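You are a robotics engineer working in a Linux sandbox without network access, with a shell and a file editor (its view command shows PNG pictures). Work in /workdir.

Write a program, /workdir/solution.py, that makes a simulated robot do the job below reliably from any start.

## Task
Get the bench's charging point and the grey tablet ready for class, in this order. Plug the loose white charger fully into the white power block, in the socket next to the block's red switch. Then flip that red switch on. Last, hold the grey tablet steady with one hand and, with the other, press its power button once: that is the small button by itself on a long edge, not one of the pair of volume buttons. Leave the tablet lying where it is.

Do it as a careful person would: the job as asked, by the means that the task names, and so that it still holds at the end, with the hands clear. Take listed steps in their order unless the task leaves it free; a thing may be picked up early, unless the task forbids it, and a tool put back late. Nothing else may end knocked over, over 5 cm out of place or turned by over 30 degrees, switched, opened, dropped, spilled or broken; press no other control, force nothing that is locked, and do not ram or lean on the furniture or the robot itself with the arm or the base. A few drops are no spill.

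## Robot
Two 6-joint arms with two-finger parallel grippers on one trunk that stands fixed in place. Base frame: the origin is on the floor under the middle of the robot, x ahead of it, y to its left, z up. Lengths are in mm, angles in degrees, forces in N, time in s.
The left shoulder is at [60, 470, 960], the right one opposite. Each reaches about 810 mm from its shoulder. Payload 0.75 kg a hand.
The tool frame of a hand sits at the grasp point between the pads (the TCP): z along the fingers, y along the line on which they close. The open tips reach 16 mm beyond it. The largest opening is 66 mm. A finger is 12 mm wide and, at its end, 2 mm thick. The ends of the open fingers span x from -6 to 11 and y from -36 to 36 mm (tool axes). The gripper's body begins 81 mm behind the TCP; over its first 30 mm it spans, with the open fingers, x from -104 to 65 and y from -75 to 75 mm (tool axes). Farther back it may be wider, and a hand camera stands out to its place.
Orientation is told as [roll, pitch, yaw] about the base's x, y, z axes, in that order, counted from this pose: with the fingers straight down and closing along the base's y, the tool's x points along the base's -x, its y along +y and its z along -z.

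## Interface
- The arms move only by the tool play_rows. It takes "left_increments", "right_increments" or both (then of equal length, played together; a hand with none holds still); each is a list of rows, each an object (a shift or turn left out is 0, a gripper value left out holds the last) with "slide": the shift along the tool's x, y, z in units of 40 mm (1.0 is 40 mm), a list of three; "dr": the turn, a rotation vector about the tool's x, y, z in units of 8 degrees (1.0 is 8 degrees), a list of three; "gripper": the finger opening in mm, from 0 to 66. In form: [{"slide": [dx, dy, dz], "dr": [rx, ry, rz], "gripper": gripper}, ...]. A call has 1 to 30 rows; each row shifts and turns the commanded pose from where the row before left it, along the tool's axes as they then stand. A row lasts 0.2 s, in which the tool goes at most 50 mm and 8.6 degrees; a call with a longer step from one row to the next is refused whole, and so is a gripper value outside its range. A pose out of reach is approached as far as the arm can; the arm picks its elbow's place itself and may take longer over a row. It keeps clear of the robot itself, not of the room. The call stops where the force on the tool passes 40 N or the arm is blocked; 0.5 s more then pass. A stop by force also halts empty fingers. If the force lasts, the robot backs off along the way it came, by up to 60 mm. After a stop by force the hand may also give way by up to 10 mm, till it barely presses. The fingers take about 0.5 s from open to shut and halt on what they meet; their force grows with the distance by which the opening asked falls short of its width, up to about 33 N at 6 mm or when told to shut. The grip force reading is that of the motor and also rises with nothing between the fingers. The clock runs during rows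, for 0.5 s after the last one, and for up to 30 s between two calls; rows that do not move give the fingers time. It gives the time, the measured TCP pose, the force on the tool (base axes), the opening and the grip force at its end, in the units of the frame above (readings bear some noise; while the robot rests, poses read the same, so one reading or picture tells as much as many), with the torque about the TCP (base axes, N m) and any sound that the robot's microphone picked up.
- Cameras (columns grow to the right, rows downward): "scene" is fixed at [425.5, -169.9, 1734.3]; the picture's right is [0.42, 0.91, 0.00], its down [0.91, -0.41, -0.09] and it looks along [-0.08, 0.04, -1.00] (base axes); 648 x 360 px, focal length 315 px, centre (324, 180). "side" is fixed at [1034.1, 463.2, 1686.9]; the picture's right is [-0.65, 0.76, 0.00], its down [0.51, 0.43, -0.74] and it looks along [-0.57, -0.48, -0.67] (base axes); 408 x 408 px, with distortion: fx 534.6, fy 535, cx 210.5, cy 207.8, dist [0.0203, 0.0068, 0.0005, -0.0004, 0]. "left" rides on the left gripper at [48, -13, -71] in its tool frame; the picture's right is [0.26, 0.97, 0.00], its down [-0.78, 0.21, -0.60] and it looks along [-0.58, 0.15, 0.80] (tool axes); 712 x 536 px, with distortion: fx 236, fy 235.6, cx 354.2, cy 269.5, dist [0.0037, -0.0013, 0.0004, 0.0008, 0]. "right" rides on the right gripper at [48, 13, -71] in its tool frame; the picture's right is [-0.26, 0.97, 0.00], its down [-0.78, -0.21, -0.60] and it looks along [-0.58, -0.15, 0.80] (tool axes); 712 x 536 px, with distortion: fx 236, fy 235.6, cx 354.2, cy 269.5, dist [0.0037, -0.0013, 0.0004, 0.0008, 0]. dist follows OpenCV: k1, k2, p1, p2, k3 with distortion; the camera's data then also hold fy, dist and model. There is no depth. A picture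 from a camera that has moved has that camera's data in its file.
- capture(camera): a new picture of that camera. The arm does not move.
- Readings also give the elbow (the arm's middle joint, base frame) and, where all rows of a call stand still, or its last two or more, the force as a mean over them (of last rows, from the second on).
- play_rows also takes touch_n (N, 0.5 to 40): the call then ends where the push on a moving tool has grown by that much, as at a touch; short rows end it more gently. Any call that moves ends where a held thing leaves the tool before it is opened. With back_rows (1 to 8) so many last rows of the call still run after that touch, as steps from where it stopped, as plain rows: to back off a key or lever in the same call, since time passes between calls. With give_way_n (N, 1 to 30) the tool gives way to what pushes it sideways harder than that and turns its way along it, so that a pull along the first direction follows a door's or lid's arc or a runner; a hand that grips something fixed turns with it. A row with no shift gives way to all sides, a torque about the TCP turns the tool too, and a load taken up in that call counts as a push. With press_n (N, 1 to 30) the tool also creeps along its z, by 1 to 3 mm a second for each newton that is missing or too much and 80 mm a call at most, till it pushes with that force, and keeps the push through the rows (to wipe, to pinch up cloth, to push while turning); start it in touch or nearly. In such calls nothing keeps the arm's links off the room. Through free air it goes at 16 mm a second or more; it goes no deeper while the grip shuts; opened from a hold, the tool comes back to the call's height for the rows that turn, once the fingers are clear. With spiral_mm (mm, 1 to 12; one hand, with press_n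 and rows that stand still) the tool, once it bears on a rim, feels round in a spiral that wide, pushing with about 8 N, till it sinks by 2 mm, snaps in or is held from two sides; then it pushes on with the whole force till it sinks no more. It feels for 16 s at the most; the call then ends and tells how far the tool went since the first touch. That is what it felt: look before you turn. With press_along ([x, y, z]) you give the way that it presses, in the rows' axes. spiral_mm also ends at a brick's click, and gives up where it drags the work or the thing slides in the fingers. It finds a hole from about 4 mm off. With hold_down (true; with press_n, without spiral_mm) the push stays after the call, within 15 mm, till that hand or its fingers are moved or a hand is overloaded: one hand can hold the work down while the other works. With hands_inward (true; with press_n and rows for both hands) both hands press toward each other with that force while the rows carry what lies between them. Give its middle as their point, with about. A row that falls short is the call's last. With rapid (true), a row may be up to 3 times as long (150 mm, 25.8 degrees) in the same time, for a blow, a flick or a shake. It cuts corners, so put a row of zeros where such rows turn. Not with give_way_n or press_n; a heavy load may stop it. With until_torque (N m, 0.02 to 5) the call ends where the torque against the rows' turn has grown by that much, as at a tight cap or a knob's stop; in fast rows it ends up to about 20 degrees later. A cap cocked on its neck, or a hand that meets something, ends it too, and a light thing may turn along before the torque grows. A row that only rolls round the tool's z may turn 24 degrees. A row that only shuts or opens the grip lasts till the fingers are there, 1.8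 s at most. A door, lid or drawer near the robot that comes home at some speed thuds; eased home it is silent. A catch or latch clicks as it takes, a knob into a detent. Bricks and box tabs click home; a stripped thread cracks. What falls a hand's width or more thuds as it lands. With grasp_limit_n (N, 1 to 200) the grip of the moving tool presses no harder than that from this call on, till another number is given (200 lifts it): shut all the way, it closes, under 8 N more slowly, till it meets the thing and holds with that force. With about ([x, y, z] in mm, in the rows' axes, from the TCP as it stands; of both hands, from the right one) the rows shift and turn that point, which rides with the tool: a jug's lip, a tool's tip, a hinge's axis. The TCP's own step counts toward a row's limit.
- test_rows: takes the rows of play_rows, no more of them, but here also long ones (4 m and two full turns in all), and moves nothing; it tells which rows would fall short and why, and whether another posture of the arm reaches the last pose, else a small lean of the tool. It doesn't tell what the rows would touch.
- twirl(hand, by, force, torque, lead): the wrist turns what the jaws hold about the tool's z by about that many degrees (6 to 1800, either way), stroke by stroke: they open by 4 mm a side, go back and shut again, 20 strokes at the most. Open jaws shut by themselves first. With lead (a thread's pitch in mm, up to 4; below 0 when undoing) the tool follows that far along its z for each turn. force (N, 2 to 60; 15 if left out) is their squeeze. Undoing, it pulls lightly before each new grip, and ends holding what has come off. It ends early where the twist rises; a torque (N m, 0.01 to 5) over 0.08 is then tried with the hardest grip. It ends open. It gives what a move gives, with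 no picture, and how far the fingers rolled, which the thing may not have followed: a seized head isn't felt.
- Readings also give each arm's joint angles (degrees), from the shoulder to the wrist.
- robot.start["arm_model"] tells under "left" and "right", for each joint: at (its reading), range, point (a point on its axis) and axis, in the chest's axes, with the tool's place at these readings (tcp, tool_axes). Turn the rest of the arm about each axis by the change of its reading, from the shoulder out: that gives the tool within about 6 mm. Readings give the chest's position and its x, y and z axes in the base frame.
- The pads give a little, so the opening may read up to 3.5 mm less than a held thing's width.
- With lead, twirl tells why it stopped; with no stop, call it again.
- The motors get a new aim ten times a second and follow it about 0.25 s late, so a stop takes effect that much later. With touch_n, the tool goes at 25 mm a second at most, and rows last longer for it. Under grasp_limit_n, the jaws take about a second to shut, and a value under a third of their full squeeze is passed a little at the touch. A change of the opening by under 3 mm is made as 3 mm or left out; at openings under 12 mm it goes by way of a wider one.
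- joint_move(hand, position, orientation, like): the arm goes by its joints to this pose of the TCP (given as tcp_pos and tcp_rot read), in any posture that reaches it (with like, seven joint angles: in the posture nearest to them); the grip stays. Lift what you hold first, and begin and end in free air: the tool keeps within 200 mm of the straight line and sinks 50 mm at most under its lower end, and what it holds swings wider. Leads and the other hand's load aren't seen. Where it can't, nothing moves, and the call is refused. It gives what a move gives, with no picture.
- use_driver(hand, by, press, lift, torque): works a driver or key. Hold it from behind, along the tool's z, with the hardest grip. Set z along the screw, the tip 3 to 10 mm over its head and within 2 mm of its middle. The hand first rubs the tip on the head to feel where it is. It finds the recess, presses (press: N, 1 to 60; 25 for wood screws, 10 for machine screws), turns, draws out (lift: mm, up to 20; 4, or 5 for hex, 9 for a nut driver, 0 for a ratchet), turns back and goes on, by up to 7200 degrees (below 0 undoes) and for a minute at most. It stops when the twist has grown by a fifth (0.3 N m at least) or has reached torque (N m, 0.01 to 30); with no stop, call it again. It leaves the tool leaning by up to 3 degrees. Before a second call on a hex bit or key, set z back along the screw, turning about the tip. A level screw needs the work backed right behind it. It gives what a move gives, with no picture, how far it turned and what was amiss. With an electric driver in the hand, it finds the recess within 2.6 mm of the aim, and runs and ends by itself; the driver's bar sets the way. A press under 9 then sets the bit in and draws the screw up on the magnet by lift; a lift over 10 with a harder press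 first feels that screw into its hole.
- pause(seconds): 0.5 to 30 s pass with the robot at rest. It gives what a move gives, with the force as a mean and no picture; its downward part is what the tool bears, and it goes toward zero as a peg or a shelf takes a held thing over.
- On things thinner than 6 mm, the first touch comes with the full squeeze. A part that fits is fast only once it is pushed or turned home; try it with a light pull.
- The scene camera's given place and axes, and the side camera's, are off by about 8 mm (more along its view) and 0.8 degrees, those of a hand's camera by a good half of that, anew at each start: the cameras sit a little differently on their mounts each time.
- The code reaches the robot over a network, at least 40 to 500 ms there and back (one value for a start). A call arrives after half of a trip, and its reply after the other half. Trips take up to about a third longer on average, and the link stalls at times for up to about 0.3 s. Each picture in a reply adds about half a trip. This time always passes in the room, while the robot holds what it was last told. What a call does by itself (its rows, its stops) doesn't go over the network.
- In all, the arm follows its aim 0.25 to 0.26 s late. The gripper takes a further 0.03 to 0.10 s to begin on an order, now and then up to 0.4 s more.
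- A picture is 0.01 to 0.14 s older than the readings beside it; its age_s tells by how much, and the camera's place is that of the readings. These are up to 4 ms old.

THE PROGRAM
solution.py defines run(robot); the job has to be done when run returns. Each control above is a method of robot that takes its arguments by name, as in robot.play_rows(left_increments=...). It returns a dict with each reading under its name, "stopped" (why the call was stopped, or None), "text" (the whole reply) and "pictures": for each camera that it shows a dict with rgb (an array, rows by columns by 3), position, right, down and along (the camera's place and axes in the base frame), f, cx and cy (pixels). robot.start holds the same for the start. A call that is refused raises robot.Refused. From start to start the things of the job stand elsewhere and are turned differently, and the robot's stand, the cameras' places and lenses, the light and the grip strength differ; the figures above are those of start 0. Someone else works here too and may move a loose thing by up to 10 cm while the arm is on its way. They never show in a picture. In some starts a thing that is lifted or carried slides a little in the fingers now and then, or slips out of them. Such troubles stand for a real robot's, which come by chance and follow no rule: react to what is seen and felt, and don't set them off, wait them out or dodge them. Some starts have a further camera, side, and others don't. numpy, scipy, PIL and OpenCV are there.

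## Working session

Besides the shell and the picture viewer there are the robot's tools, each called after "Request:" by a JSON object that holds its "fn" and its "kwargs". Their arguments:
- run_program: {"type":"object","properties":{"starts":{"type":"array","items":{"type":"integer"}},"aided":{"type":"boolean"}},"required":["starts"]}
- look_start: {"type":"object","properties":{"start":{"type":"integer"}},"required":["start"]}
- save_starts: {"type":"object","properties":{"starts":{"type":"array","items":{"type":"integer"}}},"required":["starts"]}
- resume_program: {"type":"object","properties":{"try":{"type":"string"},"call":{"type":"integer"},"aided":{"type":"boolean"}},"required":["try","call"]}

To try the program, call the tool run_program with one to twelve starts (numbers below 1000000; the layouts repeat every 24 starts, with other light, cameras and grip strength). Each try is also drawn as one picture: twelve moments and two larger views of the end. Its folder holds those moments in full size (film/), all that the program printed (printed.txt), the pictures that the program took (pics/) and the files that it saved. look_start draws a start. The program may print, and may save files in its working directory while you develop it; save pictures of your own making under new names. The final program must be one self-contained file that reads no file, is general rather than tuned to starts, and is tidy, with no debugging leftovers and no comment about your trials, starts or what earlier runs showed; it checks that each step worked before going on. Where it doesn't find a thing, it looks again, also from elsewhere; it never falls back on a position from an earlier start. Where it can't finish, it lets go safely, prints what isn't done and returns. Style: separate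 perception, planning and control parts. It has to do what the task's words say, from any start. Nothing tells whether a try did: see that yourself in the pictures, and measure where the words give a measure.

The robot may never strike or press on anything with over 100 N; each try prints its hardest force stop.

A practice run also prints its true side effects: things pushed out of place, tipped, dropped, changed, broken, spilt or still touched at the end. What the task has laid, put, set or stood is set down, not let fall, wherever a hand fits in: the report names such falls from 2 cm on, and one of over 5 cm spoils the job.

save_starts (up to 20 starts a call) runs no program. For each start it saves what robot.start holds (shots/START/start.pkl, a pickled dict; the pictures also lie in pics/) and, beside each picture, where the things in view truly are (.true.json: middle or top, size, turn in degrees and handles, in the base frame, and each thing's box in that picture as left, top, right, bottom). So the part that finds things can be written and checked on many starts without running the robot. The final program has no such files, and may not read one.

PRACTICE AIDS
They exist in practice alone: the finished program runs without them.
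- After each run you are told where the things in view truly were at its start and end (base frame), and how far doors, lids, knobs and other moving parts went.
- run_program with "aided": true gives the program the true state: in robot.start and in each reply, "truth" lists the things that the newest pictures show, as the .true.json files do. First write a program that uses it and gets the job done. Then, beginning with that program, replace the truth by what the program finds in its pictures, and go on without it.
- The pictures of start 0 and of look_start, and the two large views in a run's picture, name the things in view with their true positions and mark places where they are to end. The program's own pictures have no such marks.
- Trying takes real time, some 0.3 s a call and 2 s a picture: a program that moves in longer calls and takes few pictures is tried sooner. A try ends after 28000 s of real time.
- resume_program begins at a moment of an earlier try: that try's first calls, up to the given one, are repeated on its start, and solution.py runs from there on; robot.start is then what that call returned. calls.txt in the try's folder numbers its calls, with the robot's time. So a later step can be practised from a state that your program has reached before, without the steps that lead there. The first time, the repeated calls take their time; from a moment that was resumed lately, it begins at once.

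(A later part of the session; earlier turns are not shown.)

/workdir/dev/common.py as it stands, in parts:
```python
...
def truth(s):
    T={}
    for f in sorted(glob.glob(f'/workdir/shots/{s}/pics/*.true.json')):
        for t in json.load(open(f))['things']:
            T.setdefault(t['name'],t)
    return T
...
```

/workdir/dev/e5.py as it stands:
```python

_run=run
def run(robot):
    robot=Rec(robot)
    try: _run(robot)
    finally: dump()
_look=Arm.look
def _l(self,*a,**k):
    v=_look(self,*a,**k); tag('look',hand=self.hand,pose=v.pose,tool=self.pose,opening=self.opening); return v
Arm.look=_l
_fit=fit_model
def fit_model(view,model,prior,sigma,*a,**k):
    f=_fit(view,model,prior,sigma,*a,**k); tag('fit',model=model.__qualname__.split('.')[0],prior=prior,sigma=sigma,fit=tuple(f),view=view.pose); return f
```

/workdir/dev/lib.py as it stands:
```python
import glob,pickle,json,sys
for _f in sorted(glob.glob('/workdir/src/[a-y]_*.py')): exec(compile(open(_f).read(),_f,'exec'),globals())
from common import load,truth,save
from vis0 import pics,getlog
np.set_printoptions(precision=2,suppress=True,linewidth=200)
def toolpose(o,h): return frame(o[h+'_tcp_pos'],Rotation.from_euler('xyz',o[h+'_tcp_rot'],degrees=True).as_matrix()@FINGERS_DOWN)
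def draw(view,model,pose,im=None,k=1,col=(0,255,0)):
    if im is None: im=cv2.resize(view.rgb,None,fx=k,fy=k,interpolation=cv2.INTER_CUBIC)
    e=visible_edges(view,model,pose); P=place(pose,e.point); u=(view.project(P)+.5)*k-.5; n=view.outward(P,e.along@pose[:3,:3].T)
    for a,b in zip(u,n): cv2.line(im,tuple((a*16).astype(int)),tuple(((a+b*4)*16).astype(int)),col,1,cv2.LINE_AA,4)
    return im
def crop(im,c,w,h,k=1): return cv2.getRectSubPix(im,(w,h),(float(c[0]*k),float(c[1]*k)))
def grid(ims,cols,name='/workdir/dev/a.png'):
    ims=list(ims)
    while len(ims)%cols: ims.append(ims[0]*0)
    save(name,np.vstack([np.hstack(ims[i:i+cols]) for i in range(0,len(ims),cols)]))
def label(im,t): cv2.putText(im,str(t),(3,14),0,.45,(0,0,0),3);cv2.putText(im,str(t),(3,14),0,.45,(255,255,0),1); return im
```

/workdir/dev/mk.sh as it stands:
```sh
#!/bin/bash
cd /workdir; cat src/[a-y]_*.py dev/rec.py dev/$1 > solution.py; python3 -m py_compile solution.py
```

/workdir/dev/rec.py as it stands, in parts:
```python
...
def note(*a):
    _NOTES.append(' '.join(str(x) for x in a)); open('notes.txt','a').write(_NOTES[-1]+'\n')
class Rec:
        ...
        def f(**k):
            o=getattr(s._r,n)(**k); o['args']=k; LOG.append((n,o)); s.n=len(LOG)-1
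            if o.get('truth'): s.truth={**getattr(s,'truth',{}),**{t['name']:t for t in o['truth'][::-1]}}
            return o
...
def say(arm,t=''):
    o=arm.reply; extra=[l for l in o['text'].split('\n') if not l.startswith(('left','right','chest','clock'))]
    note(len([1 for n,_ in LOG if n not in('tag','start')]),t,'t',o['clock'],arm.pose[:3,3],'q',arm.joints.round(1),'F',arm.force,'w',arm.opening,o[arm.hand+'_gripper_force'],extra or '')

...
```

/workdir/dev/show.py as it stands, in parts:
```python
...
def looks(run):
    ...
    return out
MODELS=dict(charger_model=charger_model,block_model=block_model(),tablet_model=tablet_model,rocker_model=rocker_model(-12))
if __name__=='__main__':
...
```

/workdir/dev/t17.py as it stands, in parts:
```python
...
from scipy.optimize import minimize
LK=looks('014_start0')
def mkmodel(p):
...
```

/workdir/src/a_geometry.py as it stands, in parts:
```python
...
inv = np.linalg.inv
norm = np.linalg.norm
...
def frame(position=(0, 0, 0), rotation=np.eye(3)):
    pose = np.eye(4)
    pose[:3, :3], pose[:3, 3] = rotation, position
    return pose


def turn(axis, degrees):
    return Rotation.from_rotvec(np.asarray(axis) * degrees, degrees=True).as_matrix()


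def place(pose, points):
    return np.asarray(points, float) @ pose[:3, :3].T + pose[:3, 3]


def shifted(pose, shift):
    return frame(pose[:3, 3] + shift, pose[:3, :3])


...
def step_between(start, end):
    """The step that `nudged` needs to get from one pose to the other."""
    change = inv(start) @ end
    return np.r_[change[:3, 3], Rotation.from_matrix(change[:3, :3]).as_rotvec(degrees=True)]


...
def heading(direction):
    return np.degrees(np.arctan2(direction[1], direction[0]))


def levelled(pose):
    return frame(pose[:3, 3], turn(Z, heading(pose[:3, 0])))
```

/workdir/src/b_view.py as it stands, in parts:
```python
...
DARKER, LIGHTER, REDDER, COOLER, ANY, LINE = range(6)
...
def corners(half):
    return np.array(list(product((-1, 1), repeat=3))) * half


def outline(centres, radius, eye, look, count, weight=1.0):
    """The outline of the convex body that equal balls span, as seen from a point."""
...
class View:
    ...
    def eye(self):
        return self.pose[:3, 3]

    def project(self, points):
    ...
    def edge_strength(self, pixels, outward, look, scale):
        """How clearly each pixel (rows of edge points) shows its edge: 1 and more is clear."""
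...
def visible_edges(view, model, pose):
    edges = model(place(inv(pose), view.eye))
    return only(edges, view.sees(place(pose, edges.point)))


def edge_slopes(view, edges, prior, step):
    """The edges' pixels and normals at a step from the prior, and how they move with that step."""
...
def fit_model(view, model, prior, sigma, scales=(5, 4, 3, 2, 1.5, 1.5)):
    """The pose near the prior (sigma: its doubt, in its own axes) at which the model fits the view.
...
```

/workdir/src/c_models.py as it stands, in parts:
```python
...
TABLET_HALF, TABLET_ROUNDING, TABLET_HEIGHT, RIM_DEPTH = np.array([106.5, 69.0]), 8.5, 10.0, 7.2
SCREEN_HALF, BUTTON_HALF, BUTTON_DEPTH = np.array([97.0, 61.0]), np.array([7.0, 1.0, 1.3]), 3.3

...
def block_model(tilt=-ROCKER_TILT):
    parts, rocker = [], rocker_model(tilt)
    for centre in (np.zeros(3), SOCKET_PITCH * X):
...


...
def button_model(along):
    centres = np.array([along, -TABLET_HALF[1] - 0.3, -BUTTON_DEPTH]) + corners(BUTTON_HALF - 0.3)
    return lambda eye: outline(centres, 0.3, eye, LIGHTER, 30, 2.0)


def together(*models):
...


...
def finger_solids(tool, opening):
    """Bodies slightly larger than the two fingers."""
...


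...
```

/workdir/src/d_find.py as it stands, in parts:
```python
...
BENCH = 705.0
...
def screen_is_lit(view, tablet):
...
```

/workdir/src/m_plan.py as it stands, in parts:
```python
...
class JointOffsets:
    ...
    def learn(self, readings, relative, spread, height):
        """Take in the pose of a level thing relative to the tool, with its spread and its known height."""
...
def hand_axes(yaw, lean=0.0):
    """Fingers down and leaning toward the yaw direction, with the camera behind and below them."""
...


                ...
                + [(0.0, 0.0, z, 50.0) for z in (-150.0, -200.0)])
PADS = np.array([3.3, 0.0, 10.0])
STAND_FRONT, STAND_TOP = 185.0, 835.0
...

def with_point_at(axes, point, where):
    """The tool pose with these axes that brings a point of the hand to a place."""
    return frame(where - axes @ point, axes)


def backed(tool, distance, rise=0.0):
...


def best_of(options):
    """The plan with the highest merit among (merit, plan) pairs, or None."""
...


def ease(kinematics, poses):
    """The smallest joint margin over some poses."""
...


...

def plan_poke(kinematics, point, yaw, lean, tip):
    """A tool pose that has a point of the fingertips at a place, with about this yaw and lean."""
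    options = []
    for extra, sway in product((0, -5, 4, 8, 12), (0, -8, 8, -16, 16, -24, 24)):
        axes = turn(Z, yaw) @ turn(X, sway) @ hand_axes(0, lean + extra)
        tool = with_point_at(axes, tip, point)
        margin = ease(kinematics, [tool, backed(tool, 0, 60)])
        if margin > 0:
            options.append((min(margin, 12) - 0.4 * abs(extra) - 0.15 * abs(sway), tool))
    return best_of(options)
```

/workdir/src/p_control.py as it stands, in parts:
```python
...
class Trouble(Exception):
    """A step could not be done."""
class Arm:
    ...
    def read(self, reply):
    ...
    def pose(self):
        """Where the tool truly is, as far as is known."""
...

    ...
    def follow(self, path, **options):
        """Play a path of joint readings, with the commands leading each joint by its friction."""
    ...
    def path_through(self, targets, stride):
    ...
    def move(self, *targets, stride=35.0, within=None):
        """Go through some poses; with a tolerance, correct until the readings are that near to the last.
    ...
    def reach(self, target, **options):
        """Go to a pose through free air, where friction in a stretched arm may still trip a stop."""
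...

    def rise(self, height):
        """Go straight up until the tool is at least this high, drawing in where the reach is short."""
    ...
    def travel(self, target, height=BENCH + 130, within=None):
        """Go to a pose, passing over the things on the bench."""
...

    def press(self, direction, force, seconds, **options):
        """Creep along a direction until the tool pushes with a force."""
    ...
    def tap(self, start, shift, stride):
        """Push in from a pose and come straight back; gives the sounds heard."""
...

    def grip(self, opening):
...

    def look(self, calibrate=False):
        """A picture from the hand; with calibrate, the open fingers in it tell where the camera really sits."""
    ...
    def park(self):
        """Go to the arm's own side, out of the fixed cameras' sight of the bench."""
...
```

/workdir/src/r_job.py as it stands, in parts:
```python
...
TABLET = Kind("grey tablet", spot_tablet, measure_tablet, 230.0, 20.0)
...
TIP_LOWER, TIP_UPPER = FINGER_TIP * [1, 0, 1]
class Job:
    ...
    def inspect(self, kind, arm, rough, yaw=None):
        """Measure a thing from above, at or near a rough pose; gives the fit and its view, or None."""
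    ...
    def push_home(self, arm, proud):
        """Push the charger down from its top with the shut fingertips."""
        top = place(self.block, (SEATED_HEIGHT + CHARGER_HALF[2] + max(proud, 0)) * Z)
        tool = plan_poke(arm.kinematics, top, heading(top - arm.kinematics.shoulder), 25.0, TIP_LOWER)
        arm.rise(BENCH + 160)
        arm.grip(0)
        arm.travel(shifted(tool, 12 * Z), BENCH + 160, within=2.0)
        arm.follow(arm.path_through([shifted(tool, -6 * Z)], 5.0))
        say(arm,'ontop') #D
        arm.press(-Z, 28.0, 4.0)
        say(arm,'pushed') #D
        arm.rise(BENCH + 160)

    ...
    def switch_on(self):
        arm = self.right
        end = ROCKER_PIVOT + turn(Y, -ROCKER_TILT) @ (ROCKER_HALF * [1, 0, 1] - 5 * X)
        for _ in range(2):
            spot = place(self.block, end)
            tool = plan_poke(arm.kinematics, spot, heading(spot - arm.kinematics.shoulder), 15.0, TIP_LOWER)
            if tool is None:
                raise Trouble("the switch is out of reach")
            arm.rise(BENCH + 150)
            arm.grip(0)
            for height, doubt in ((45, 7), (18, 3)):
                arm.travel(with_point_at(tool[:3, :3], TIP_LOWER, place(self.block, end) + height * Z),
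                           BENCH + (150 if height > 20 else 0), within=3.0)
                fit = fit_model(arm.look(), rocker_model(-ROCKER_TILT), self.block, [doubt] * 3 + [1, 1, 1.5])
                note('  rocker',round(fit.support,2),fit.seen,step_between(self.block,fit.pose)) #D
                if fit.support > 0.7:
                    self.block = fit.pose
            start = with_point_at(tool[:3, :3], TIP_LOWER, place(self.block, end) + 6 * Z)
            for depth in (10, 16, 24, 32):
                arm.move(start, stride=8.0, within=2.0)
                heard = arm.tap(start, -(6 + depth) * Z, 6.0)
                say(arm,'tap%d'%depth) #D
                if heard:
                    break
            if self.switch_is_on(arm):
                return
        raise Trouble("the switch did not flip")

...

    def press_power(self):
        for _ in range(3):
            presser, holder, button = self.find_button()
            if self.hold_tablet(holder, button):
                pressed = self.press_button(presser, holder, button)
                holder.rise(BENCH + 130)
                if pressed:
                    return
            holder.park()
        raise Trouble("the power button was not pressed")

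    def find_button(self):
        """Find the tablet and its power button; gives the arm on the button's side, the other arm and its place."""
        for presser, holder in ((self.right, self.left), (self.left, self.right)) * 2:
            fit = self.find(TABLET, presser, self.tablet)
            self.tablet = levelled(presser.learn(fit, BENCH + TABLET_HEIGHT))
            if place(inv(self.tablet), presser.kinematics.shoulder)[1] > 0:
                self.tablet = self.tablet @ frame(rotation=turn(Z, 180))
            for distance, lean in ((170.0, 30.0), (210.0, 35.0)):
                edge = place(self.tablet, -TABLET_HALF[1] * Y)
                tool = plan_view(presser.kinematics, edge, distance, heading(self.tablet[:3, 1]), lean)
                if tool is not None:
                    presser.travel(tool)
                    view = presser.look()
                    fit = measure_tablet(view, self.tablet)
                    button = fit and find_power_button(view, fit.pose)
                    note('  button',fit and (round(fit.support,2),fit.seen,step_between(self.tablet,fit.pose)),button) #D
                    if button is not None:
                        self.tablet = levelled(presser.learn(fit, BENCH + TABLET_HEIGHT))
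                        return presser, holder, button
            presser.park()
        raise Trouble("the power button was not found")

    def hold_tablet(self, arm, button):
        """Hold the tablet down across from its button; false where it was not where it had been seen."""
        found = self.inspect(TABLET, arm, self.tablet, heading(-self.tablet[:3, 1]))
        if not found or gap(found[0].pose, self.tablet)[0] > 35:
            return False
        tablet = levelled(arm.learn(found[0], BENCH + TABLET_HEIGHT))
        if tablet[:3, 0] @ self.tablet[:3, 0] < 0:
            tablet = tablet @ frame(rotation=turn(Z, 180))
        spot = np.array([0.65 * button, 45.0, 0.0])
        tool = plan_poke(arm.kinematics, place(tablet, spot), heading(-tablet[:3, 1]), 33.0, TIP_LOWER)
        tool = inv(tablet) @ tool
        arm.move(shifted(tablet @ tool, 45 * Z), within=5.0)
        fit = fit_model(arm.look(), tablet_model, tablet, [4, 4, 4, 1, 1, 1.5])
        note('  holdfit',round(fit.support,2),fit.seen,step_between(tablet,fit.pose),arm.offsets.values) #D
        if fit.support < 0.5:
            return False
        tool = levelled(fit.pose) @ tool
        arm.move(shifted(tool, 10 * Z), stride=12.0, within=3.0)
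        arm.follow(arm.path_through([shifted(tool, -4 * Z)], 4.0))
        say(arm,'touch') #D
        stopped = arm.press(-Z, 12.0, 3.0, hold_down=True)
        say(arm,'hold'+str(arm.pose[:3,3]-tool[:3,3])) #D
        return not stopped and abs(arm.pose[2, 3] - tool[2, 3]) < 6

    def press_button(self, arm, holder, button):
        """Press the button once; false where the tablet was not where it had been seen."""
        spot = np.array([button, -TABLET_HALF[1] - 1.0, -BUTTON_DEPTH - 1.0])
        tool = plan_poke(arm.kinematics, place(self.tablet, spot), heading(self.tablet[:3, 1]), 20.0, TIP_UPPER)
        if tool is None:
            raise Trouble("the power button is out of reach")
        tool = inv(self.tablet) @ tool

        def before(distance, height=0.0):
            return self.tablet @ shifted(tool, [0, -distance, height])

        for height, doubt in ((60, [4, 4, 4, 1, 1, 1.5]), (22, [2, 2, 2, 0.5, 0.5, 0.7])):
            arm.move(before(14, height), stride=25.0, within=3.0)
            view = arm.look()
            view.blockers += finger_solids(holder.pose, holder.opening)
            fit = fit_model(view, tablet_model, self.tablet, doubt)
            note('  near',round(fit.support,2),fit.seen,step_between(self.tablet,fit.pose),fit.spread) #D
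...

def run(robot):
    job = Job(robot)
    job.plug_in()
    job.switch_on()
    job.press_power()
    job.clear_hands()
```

View /workdir/dev/a.png

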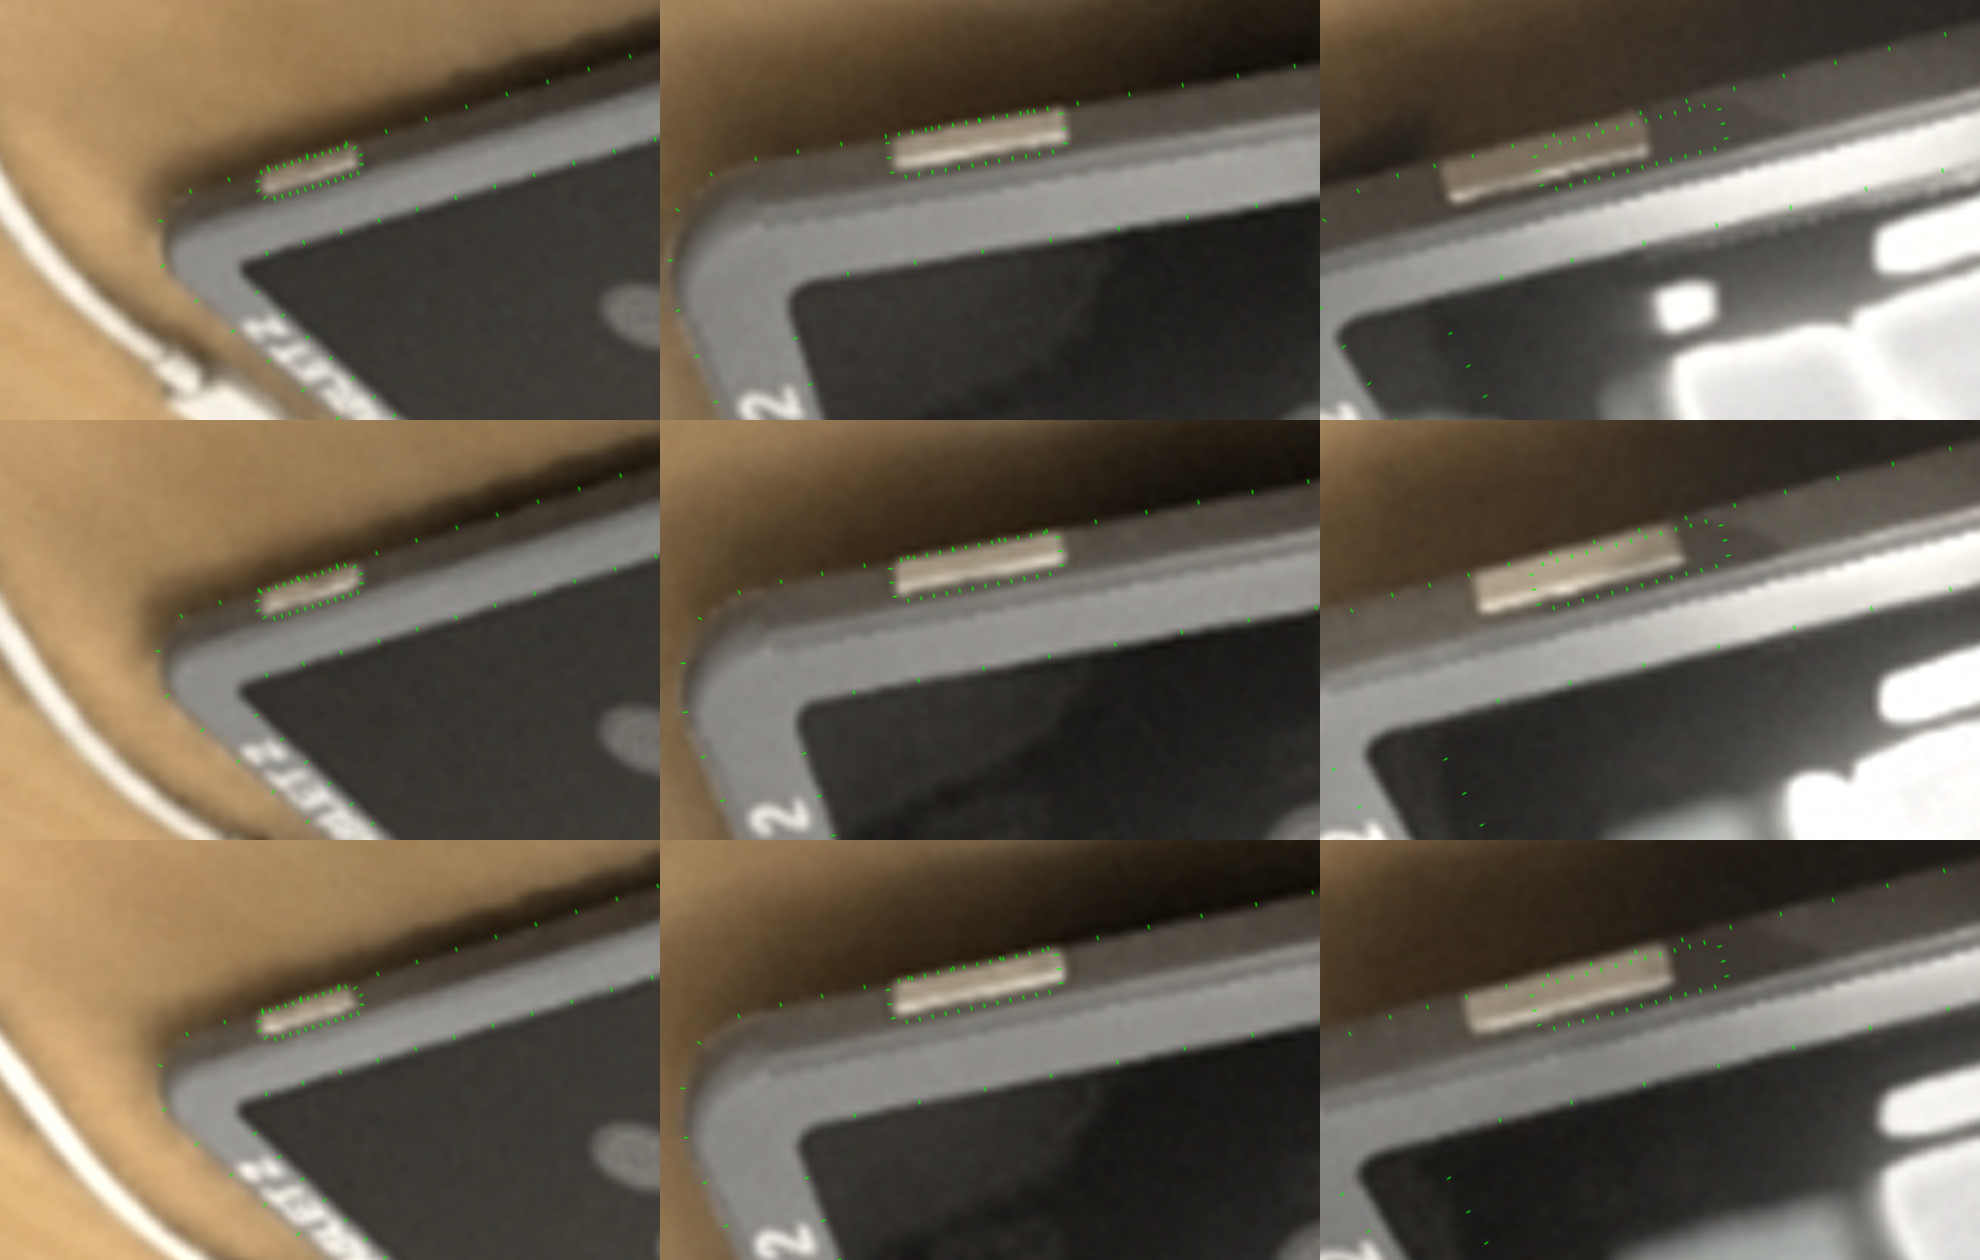

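```bash
cd /workdir/dev; cat > t18.py <<'E'
from show import *
LK=looks('014_start0')
m=together(tablet_model,button_model(78.5))
P={}
for i in [16,19,22,25,28,31]:
    l=LK[i]; f=[f for f in l['fits'] if f['model']=='tablet_model'][0]
    fit=fit_model(l['view'],m,f['fit'][0],[5,5,5,3,3,3]); P[i]=fit.pose
    print(i,round(f['fit'][1],2),round(fit.support,2),fit.seen,fit.pose[:3,3],Rotation.from_matrix(fit.pose[:3,:3]).as_rotvec(degrees=True),place(fit.pose,[78.5,-70,-3]),fit.spread)
for i in [20,26,32]:
    l=LK[i]
    fit=fit_model(l['view'],m,P[i-1],[2,2,2,.7,.7,.7]); P[i]=fit.pose
    print(i,round(f['fit'][1],2),round(fit.support,2),fit.seen,fit.pose[:3,3],Rotation.from_matrix(fit.pose[:3,:3]).as_rotvec(degrees=True),place(fit.pose,[78.5,-70,-3]),fit.spread)
def ev(p):
    S=[]
    centres = np.array([p[0], -69 - p[1], -p[2]]) + corners(np.array([p[3],1.0,p[4]]) - 0.3)
    b=lambda eye: outline(centres, 0.3, eye, LIGHTER, 30, 2.0)
    for i in P:
        l=LK[i]; e=visible_edges(l['view'],b,P[i]); px,ow,_=edge_slopes(l['view'],e,P[i],np.zeros(6))
        S.append(np.tanh(l['view'].edge_strength(px,ow,e.look,1.0)/3).mean())
    return np.mean(S)
from scipy.optimize import minimize
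r=minimize(lambda p:-ev(p),[78.5,.3,3.3,7,1.3],method='Nelder-Mead',options=dict(initial_simplex=np.array([78.5,.3,3.3,7,1.3])+np.vstack([np.zeros(5),np.eye(5)*.3]),xatol=.03,fatol=1e-3)); print(r.x,r.fun,ev([78.5,.3,3.3,7,1.3]))
ims=[]
for i in [20,26,32]:
    l=LK[i]; im=draw(l['view'],m,P[i],k=4); ims.append(crop(im,l['view'].project(place(P[i],[78,-45,0])),660,520,4))
grid(ims,3)
E
python3 t18.py
```

```text
16 0.7 0.89 212 [326.62  81.96 712.51] [-0.28  1.36  0.39] [405.5   12.47 707.97] [0.23 0.29 0.23 0.19 0.25 0.23]
19 0.6 0.92 176 [329.89  79.49 716.23] [-4.66  0.41 -5.83] [400.87   1.85 718.7 ] [0.12 0.31 0.26 0.23 0.16 0.12]
22 0.74 0.92 216 [326.67  80.66 714.1 ] [-0.06  0.7  -5.47] [398.1    3.49 710.26] [0.24 0.29 0.22 0.17 0.24 0.21]
25 0.58 0.89 175 [330.61  77.63 715.96] [ -4.61   0.57 -10.72] [394.71  -5.78 718.45] [0.13 0.33 0.25 0.23 0.17 0.14]
28 0.74 0.91 215 [326.55  79.54 714.85] [ 0.06  0.74 -9.22] [392.77  -2.13 710.84] [0.26 0.3  0.23 0.17 0.27 0.25]
31 0.58 0.9 172 [330.23  75.7  716.84] [ -4.68   0.52 -14.02] [389.42 -11.24 719.65] [0.14 0.36 0.27 0.25 0.18 0.14]
20 0.58 0.73 132 [330.13  79.15 717.05] [-4.95  0.52 -6.29] [400.48   0.96 719.8 ] [0.28 0.81 0.47 0.2  0.18 0.23]
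26 0.58 0.78 136 [329.86  77.87 717.29] [ -4.84   0.31 -10.84] [393.79  -5.65 720.41] [0.27 0.77 0.47 0.2  0.19 0.23]
32 0.58 0.81 136 [329.32  75.79 717.8 ] [ -4.87   0.47 -14.03] [388.49 -11.16 720.95] [0.25 0.78 0.47 0.2  0.18 0.22]
[78.49  0.71  2.96  7.01  1.12] -0.6964319944381714 0.6789834
```

View /workdir/dev/a.png

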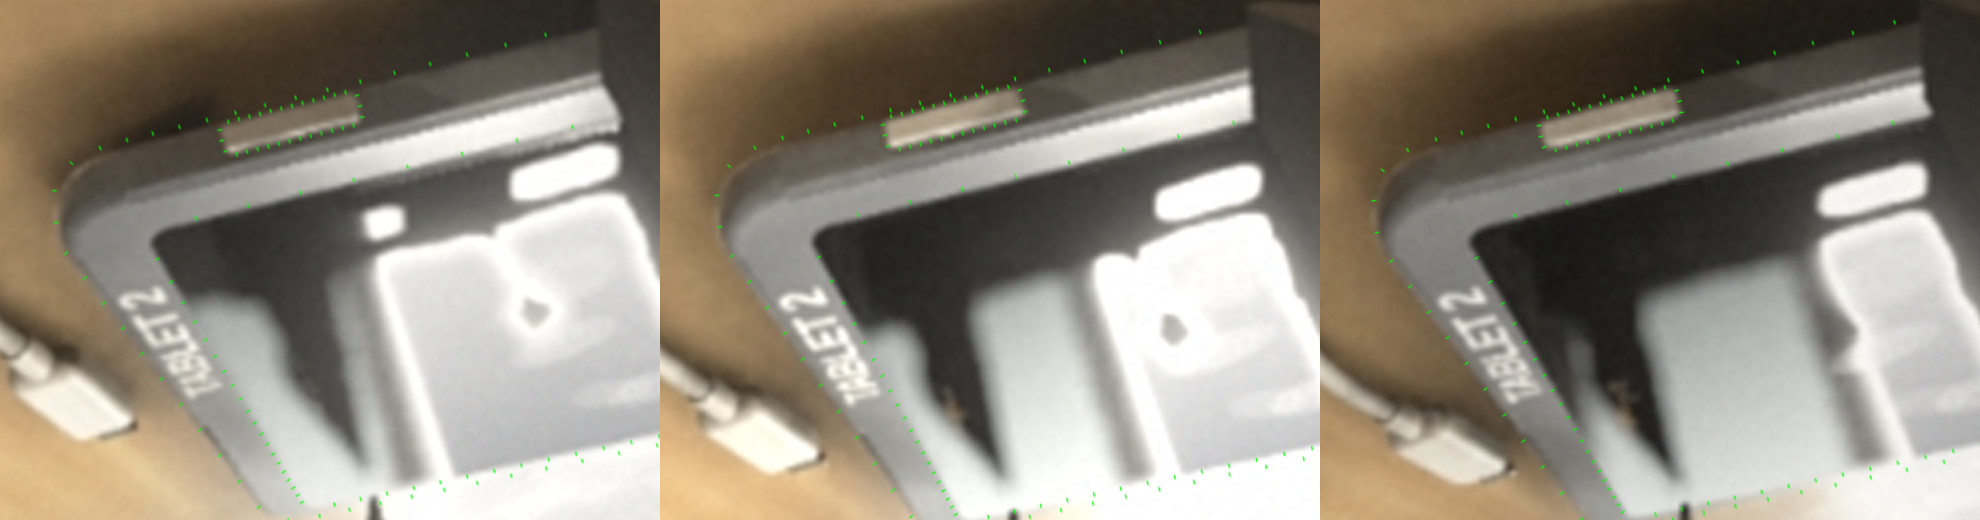

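```bash
cd /workdir; python3 - <<'E'
p='src/c_models.py'; s=open(p).read()
s=s.replace("np.array([7.0, 1.0, 1.3]), 3.3","np.array([7.0, 1.0, 1.2]), 3.0")
s=s.replace("-TABLET_HALF[1] - 0.3, -BUTTON_DEPTH]) + corners","-TABLET_HALF[1] - 0.6, -BUTTON_DEPTH]) + corners")
open(p,'w').write(s)

p='src/m_plan.py'; s=open(p).read()
old=s[s.index("def plan_poke"):]
new='''def plan_poke(kinematics, point, tip, yaw, lean, swings=(0,), sways=(0, -8, 8, -16, 16), other_hand=None):
    """A tool pose that has a point of the fingertips at a place, with about this yaw and lean, or None."""
    options = []
    for extra, swing, sway in product((0, -4, 4, 8, 12), swings, sways):
        tool = with_point_at(turn(Z, yaw + swing) @ turn(X, sway) @ hand_axes(0, lean + extra), tip, point)
        room = 35.0 if other_hand is None else min(hand_gap(tool, other_hand), 35.0)
        margin = ease(kinematics, [tool, backed(tool, 0, 60)]) if room > 12 else -1.0
        if margin > 0:
            merit = min(margin, 12) + 0.3 * room - 0.4 * abs(extra) - 0.15 * abs(sway) - 0.1 * abs(swing)
            options.append((merit, tool))
    return best_of(options)
'''
s=s.replace(old,new)
s=s.replace('''PADS = np.array''','''# The same bulk as balls (middle and radius), for keeping the two hands apart.
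HAND_BALLS = np.array([(-80.0, 0, -100, 32), (0, -50, -96, 34), (0, 0, -96, 34), (0, 50, -96, 34), (0, 0, -150, 45)])
PADS = np.array''')
s=s.replace('''def with_point_at''','''def hand_gap(tool, other):
    centres, radii = HAND_BALLS[:, :3], HAND_BALLS[:, 3]
    return (norm(place(tool, centres)[:, None] - place(other, centres), axis=2) - radii - radii[:, None]).min()


def with_point_at''')
open(p,'w').write(s)

p='src/r_job.py'; s=open(p).read()
s=s.replace("plan_poke(arm.kinematics, top, heading(top - arm.kinematics.shoulder), 25.0, TIP_LOWER)","plan_poke(arm.kinematics, top, TIP_LOWER, heading(top - arm.kinematics.shoulder), 25.0)")
s=s.replace("plan_poke(arm.kinematics, spot, heading(spot - arm.kinematics.shoulder), 15.0, TIP_LOWER)","plan_poke(arm.kinematics, spot, TIP_LOWER, heading(spot - arm.kinematics.shoulder), 15.0)")
old=s[s.index("    def press_power"):s.index("    def find_button")]
new='''    def press_power(self):
        for _ in range(4):
            presser, holder, button = self.find_button()
            presser.park()
            if self.hold_tablet(holder, button) and self.press_button(presser, holder, button):
                return
            self.clear_hands()
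        raise Trouble("the power button was not pressed")

'''
s=s.replace(old,new)
old=s[s.index("    def hold_tablet"):s.index("def run(robot)")]
new='''    def hold_tablet(self, arm, button):
        """Hold the tablet down with a finger on each side of its hump; false where it was not as seen."""
        found = self.inspect(TABLET, arm, self.tablet, heading(-self.tablet[:3, 1]))
        if not found:
            return False
        tablet = levelled(arm.learn(found[0], BENCH + TABLET_HEIGHT))
        if tablet[:3, 0] @ self.tablet[:3, 0] < 0:
            tablet = tablet @ frame(rotation=turn(Z, 180))
        tool = plan_poke(arm.kinematics, place(tablet, [0.25 * button, 6.0, 0.0]), TIP_LOWER,
                         heading(-tablet[:3, 1]), 36.0, swings=range(-45, 46, 15), sways=(0,))
        if tool is None:
            raise Trouble("the tablet is out of reach")
        tool = inv(tablet) @ tool
        arm.reach(shifted(tablet @ tool, 45 * Z), within=5.0)
        fit = fit_model(arm.look(), tablet_model, tablet, [4, 4, 4, 1, 1, 1.5])
        note('  holdfit',round(fit.support,2),fit.seen,step_between(tablet,fit.pose),arm.offsets.values,heading(-tool[:3,0]),np.degrees(np.arccos(-tool[2,2]))) #D
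        if fit.support < 0.6:
            return False
        self.tablet = levelled(arm.learn(fit, BENCH + TABLET_HEIGHT))
        tool = self.tablet @ tool
        arm.move(shifted(tool, 12 * Z), stride=12.0, within=2.5)
        arm.follow(arm.path_through([shifted(tool, 2 * Z)], 4.0))
        say(arm,'touch'+str(arm.pose[:3,3]-tool[:3,3])) #D
        stopped = arm.press(-Z, 12.0, 3.0, hold_down=True)
        say(arm,'hold'+str(arm.pose[:3,3]-tool[:3,3])) #D
        return not stopped and abs(arm.pose[2, 3] - tool[2, 3]) < 6

    def press_button(self, arm, holder, button):
        """Press the button once; false where the tablet was not as seen or the button gave no answer."""
        face = np.array([button, -TABLET_HALF[1] - 1.5, -BUTTON_DEPTH - 1.0])
        tool = plan_poke(arm.kinematics, place(self.tablet, face), TIP_UPPER, heading(self.tablet[:3, 1]), 22.0,
                         swings=range(-30, 31, 10), other_hand=holder.pose)
        if tool is None:
            raise Trouble("the power button is out of reach")
        note('  presser',heading(-tool[:3,0]),np.degrees(np.arccos(-tool[2,2])),hand_gap(tool,holder.pose)) #D
        tool = inv(self.tablet) @ tool

        def before(distance, height=0.0):
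            return self.tablet @ shifted(tool, [0, -distance, height])

        arm.travel(before(45, 95))
        for distance, height, doubt in ((45, 95, [10, 10, 6, 2, 2, 4]), (18, 50, [3, 3, 3, 1, 1, 1.5]),
                                        (10, 18, [2, 2, 2, 0.5, 0.5, 0.7])):
            arm.move(before(distance, height), stride=20.0, within=1 + height / 10)
            view = arm.look()
            view.blockers += finger_solids(holder.pose, holder.opening)
            fit = fit_model(view, together(tablet_model, button_model(button)), self.tablet, doubt)
            shown = fit_model(view, button_model(button), fit.pose, [0.3, 0.3, 0.3, 0.1, 0.1, 0.1], scales=()).support
            note('  near',round(fit.support,2),fit.seen,round(shown,2),step_between(self.tablet,fit.pose),fit.spread,self.robot.truth.get('grey tablet power button',{}).get('centre')) #D
            if fit.support < 0.5:
                return False
            self.tablet = fit.pose
        arm.grip(0)
        for depth in (2.5, 4.5, 6.5, 9.0):
            arm.move(before(7), stride=6.0, within=1.2)
            note('  start',place(inv(self.tablet)@arm.pose,TIP_UPPER),arm.force) #D
            heard = arm.tap(before(7), (7 + depth) * self.tablet[:3, 1], 4.0)
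            say(arm,'tap%d'%depth) #D
            if "click" in heard:
                break
        arm.move(before(15, 5), before(30, 70), stride=15.0)
        arm.grip(arm.OPEN)
        lit = screen_is_lit(arm.look(), self.tablet)
        note('lit',lit) #D
        return lit or "click" in heard

    def clear_hands(self):
        for arm in (self.left, self.right):
            arm.rise(BENCH + 100)
        for arm in (self.left, self.right):
            arm.park()


'''
s=s.replace(old,new)
open(p,'w').write(s)
E
dev/mk.sh e5.py
```

```text
(no output)
```

Request:
{"fn": "run_program", "kwargs": {"starts": [0], "aided": true}}

```text
start 0: the program ran to its end; ended at 191 s after 113 calls; force stops 0; side effects: none; picture: runs/016_start0/film.png
truly, at the start (base frame, mm): charger middle [291.0, -62.0, 736.0], turned -65.0 degrees; desk socket middle [627.0, -285.0, 746.0], turned -90.0 degrees; power block switch middle [547.0, -280.0, 748.0], turned to -12.0 degrees (shut -12.0, open 12.0); tablet middle [340.0, 70.0, 710.0], turned 90.0 degrees; grey tablet power button middle [418.0, 2.0, 712.0], slid to -0.0 (shut 0.0, open 0.0); charging plug middle [465.0, 51.0, 708.0], turned 0.0 degrees; charging lead middle [452.0, -59.0, 711.0]
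truly, at the end (base frame, mm): charger middle [627.0, -284.0, 772.0], turned -90.0 degrees; desk socket middle [627.0, -285.0, 746.0], turned -90.0 degrees; power block switch middle [547.0, -280.0, 748.0], turned to 11.9 degrees (shut -12.0, open 12.0); tablet middle [344.0, 64.0, 710.0], turned 91.0 degrees; grey tablet power button middle [423.0, -2.0, 712.0], slid to -0.0 (shut 0.0, open 0.0); tablet middle [510.0, 565.0, 710.0], turned 176.0 degrees
truly, parts that move: power block switch turns from -12 (shut) to 12 (open) degrees: -12 at the start, -12 to 11.9 on the way, 11.9 at the end; grey tablet power button slides from 0 (shut) to 0 (open) mm: -0 at the start, -0 to -0 on the way, -0 at the end; spray bottle trigger turns from 0 (shut) to 20 (open) degrees: -0 at the start, -0 to -0 on the way, -0 at the end; grey tablet volume up button slides from 0 (shut) to 0 (open) mm: -0 at the start, -0 to -0 on the way, -0 at the end; grey tablet volume down button slides from 0 (shut) to 0 (open) mm: -0 at the start, -0 to -0 on the way, -0 at the end
```

```bash
cd /workdir; cat runs/$(ls runs | tail -1)/notes.txt
```

```text
grasp (np.float64(180.0), np.float64(34.999999999999986)) [283.28 -52.87 743.87] -65.5065749339492 0.8716101050376892 [ 0.   -0.16 -0.24  4.47 -0.03  0.65]
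  approach 0.68 129 [-2.43 -1.42  2.23  0.06  0.54  1.27] [ -3.77   0.48 -75.73   0.76   0.52   1.06]
  approach 0.7 132 [-2.24  0.58 -0.56 -0.65  0.85  0.57] [  3.51   3.85 -25.46   0.76   1.14   0.4 ]
  approach 0.8 131 [-0.17 -0.48 -0.6  -0.57  1.81 -1.37] [-0.37 -0.37 -0.06 -0.26  2.07 -1.28]
21 shut t 34.7 [283.6  -50.58 752.24] q [  49.2   39.4  103.8   55.4   37.6 -117. ] F [ 4.2  6.9 -2.6] w 28.9 33.1 
  hold 0.81 0.81 [ 0.77  0.85 -0.27  0.72  2.28  0.31]
  hold 0.76 0.74 [ 0.34 -0.35  0.03  0.2   0.04  0.89]
27 over t 45.5 [ 624.79 -275.1   837.05] q [  8.9  56.5  47.4  28.8  74.6 -89.5] F [-7.9 -1.2 -6.4] w 28.9 32.5 
  hold 0.38 0.77 [  1.25  -0.08 -20.43  -0.     5.23  -0.5 ]
  socket 0.93 98 [ 2.47 -3.11 12.37] [ 0.85  5.96 -1.21]
  hold 0.69 0.7 [-0.02  0.12 -0.12 -0.01  0.1  -0.24]
  socket 0.98 100 [-0.25 -1.13 13.9 ] [-0.36 -0.09 -0.37]
  hold 0.66 0.68 [-0.12  0.04 -0.02  0.09 -0.14 -0.18]
  socket 0.96 101 [2.33 1.12 7.71] [ 0.7   0.17 -0.36]
  hold 0.72 0.67 [-1.13 -0.11  0.37 -0.    1.    0.11]
  socket 0.96 97 [-0.72  1.01  5.59] [-0.04  0.86  0.01]
  hold 0.68 0.7 [-0.12 -0.   -0.03 -0.05  0.29  0.05]
  socket 0.94 95 [ 0.57 -0.08  4.9 ] [0.24 0.4  0.08]
46 down t 65.8 [ 623.97 -266.63  822.77] q [ 11.9  59.8  41.3  20.9  77.4 -84.1] F [-28.1  -6.4   6.5] w 28.9 32.6 
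47 press t 77.9 [ 624.48 -260.62  806.62] q [ 12.6  60.9  42.3  20.7  74.6 -84.1] F [-30.7  -5.4  -3.5] w 29.0 32.4 ['the right tool went since the first touch: [0.1, 5.6, -16.1]', 'stopped in row 10 (right hand): it sank and bears again, or is held from two sides; the commanded pose is now the measured one']
  hold 0.66 0.73 [ 0.83  0.1   0.46 -0.01 -1.47  0.02]
  socket 0.88 94 [  1.55   3.35 -17.85] [ 0.43 -2.06 -0.62]
{'name': 'charger', 'centre': [628.0, -283.0, 772.0], 'size': [44.0, 30.0, 63.0], 'yaw': -90.0, 'tilt': 4, 'foot_top_z': [739.0, 805.0]}
49 press30 t 82.8 [ 626.87 -261.31  805.6 ] q [ 12.1  60.8  43.   22.1  73.4 -84.6] F [-14.9  -7.8  32.9] w 29.1 33.4 
  proud 0.65 0.9 [-1.63 -0.69 -0.04 -0.47  0.09  0.35] {'name': 'charger', 'centre': [627.0, -284.0, 772.0], 'size': [44.0, 30.0, 63.0], 'yaw': -90.0, 'tilt': 3, 'foot_top_z': [740.0, 805.0]}
  rocker 1.0 24 [ 1.38 -1.62  2.39  0.04  0.01  0.03]
  rocker 1.0 16 [-0.27  0.3   0.87  0.05  0.14 -0.45]
66 tap10 t 105.7 [ 556.64 -261.59  788.15] q [22.7 40.5 84.3 -3.9 40.8 -1.3] F [-2.1 -1.7 -8.3] w 0.0 26.3 ['heard: click']
  switch 0.9 0.07035445769627889 0.9333333333333333 11.9
  button (0.85, 185, array([-2.29,  2.25, -0.73, -0.21,  0.99,  0.96])) 78.0
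  holdfit 0.99 119 [-0.61 -1.26  0.92 -0.36  0.48 -0.33] [ 0.    0.07  0.22 -4.42  1.28 -0.2 ] -90.00000000000001 36.00000000000001
87 touch[ 1.47 -0.25  0.84] t 147.8 [362.97  89.34 733.92] q [  41.2   40.4  107.1   82.2   25.2 -117.2] F [-8.6  7.3  8. ] w 66.0 0.0 
88 hold[ 6.4  -5.62 -0.04] t 151.6 [367.89  83.97 733.04] q [  41.2   41.3  106.2   85.3   25.3 -119.3] F [-10.2   7.6  13.5] w 66.0 0.1 
  presser 67.88260278299995 23.34136655487386 31.75282757764495
  near 0.97 176 1.0 [-7.43 -3.43 -1.96 -0.56  0.28  0.55] [0.15 0.3  0.3  0.16 0.19 0.14] [424.0, -3.0, 712.0]
  near 0.95 153 1.0 [-0.07 -0.62  1.85  0.03 -0.09 -0.09] [0.2  0.35 0.26 0.19 0.15 0.13] [424.0, -4.0, 712.0]
  near 0.87 129 1.0 [ 0.28  0.37 -0.13  0.03 -0.06 -0.16] [0.38 0.75 0.49 0.24 0.15 0.18] [425.0, -4.0, 712.0]
  start [ 76.93 -78.69  -5.3 ] [-5.5 -4.3 -2.1]
104 tap2 t 173.9 [415.25  -5.8  725.27] q [ 47.4  55.4  70.2  19.8  40.4 -39.1] F [ 16.2  17.9 -10. ] w 0.0 22.1 ['heard: click']
lit True
```

```bash
cd /workdir/dev; cat > t19.py <<'E'
from show import *
ims=[]
for run,idx in (('014_start0',(7,8,9,10,11)),('016_start0',(7,8,9,10,11,12,13))):
    LK=looks(run)
    for i in idx:
        l=LK[i]; c=max([f for f in l['fits'] if f['model']=='charger_model'],key=lambda f:f['fit'][1])['fit'][0]; b=[f for f in l['fits'] if f['model']=='block_model'][0]['fit'][0]
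        t={x['name']:x for x in l['reply'].get('truth',[])}['charger']
        print(run,i,'tool',l['tool'][:3,3],'block',b[:3,3],Rotation.from_matrix(b[:3,:3]).as_rotvec(degrees=True),'ch-in-block',place(inv(b),c[:3,3]),'true',np.array(t['centre'])-[627,-285,746],t['tilt'])
        if i in idx[-3:]:
            im=draw(l['view'],charger_model,c,k=2); draw(l['view'],block_model(),b,im,k=2,col=(255,0,255)); ims.append(crop(im,(345,170),660,660,2))
grid(ims,3)
E
python3 t19.py
```

```text
014_start0 7 tool [ 623.41 -277.05  837.96] block [ 619.85 -268.74  755.31] [-1.06  1.48 -0.62] ch-in-block [ 2.14 -4.74 76.81] true [ 2. -6. 78.] 2
014_start0 8 tool [ 620.48 -272.52  815.3 ] block [ 620.78 -268.36  756.07] [-1.04  1.3  -0.43] ch-in-block [-0.98  0.04 53.27] true [-1. -2. 55.] 3
014_start0 9 tool [ 622.31 -272.1   806.86] block [ 621.16 -268.12  756.3 ] [-0.98  1.27 -0.56] ch-in-block [ 0.75  0.48 44.6 ] true [ 0. -1. 46.] 3
014_start0 10 tool [ 622.13 -270.59  785.69] block [ 621.62 -268.31  756.76] [-1.13  1.55 -0.33] ch-in-block [ 0.53  2.85 23.25] true [ 0.  1. 25.] 1
014_start0 11 tool [ 621.23 -295.21  837.77] block [ 621.07 -269.12  756.58] [-1.2   1.7  -0.12] ch-in-block [ 0.48  4.22 21.74] true [ 0.  1. 25.] 1
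016_start0 7 tool [ 624.79 -275.1   837.05] block [ 621.78 -268.56  756.81] [-1.05  1.05  0.2 ] ch-in-block [ 1.82 -7.35 53.14] true [ 2. -7. 56.] 7
016_start0 8 tool [ 623.37 -265.91  839.49] block [ 622.07 -268.58  757.59] [-1.07  0.81 -0.09] ch-in-block [ 0.06 -1.05 54.87] true [ 0. -2. 58.] 2
016_start0 9 tool [ 624.27 -264.99  832.39] block [ 621.46 -269.57  756.72] [-1.27  1.01 -0.05] ch-in-block [ 1.67  2.14 49.02] true [ 1.  0. 52.] 2
016_start0 10 tool [ 622.89 -266.74  830.45] block [ 622.35 -269.54  757.2 ] [-1.17  0.89 -0.08] ch-in-block [-0.69  0.39 46.59] true [-1. -2. 49.] 2
016_start0 11 tool [ 623.84 -266.66  829.97] block [ 622.3  -268.97  757.39] [-1.22  0.95 -0.11] ch-in-block [ 0.37 -0.41 45.95] true [ 0. -3. 49.] 1
016_start0 12 tool [ 624.48 -260.62  806.62] block [ 622.71 -268.7   757.43] [-0.96  0.87  0.04] ch-in-block [ 1.09  4.61 23.26] true [ 1.  2. 26.] 4
016_start0 13 tool [ 628.84 -282.04  831.88] block [ 622.52 -268.46  756.51] [-1.1   1.08 -0.02] ch-in-block [-0.69  1.63 23.96] true [ 0.  1. 26.] 3
```

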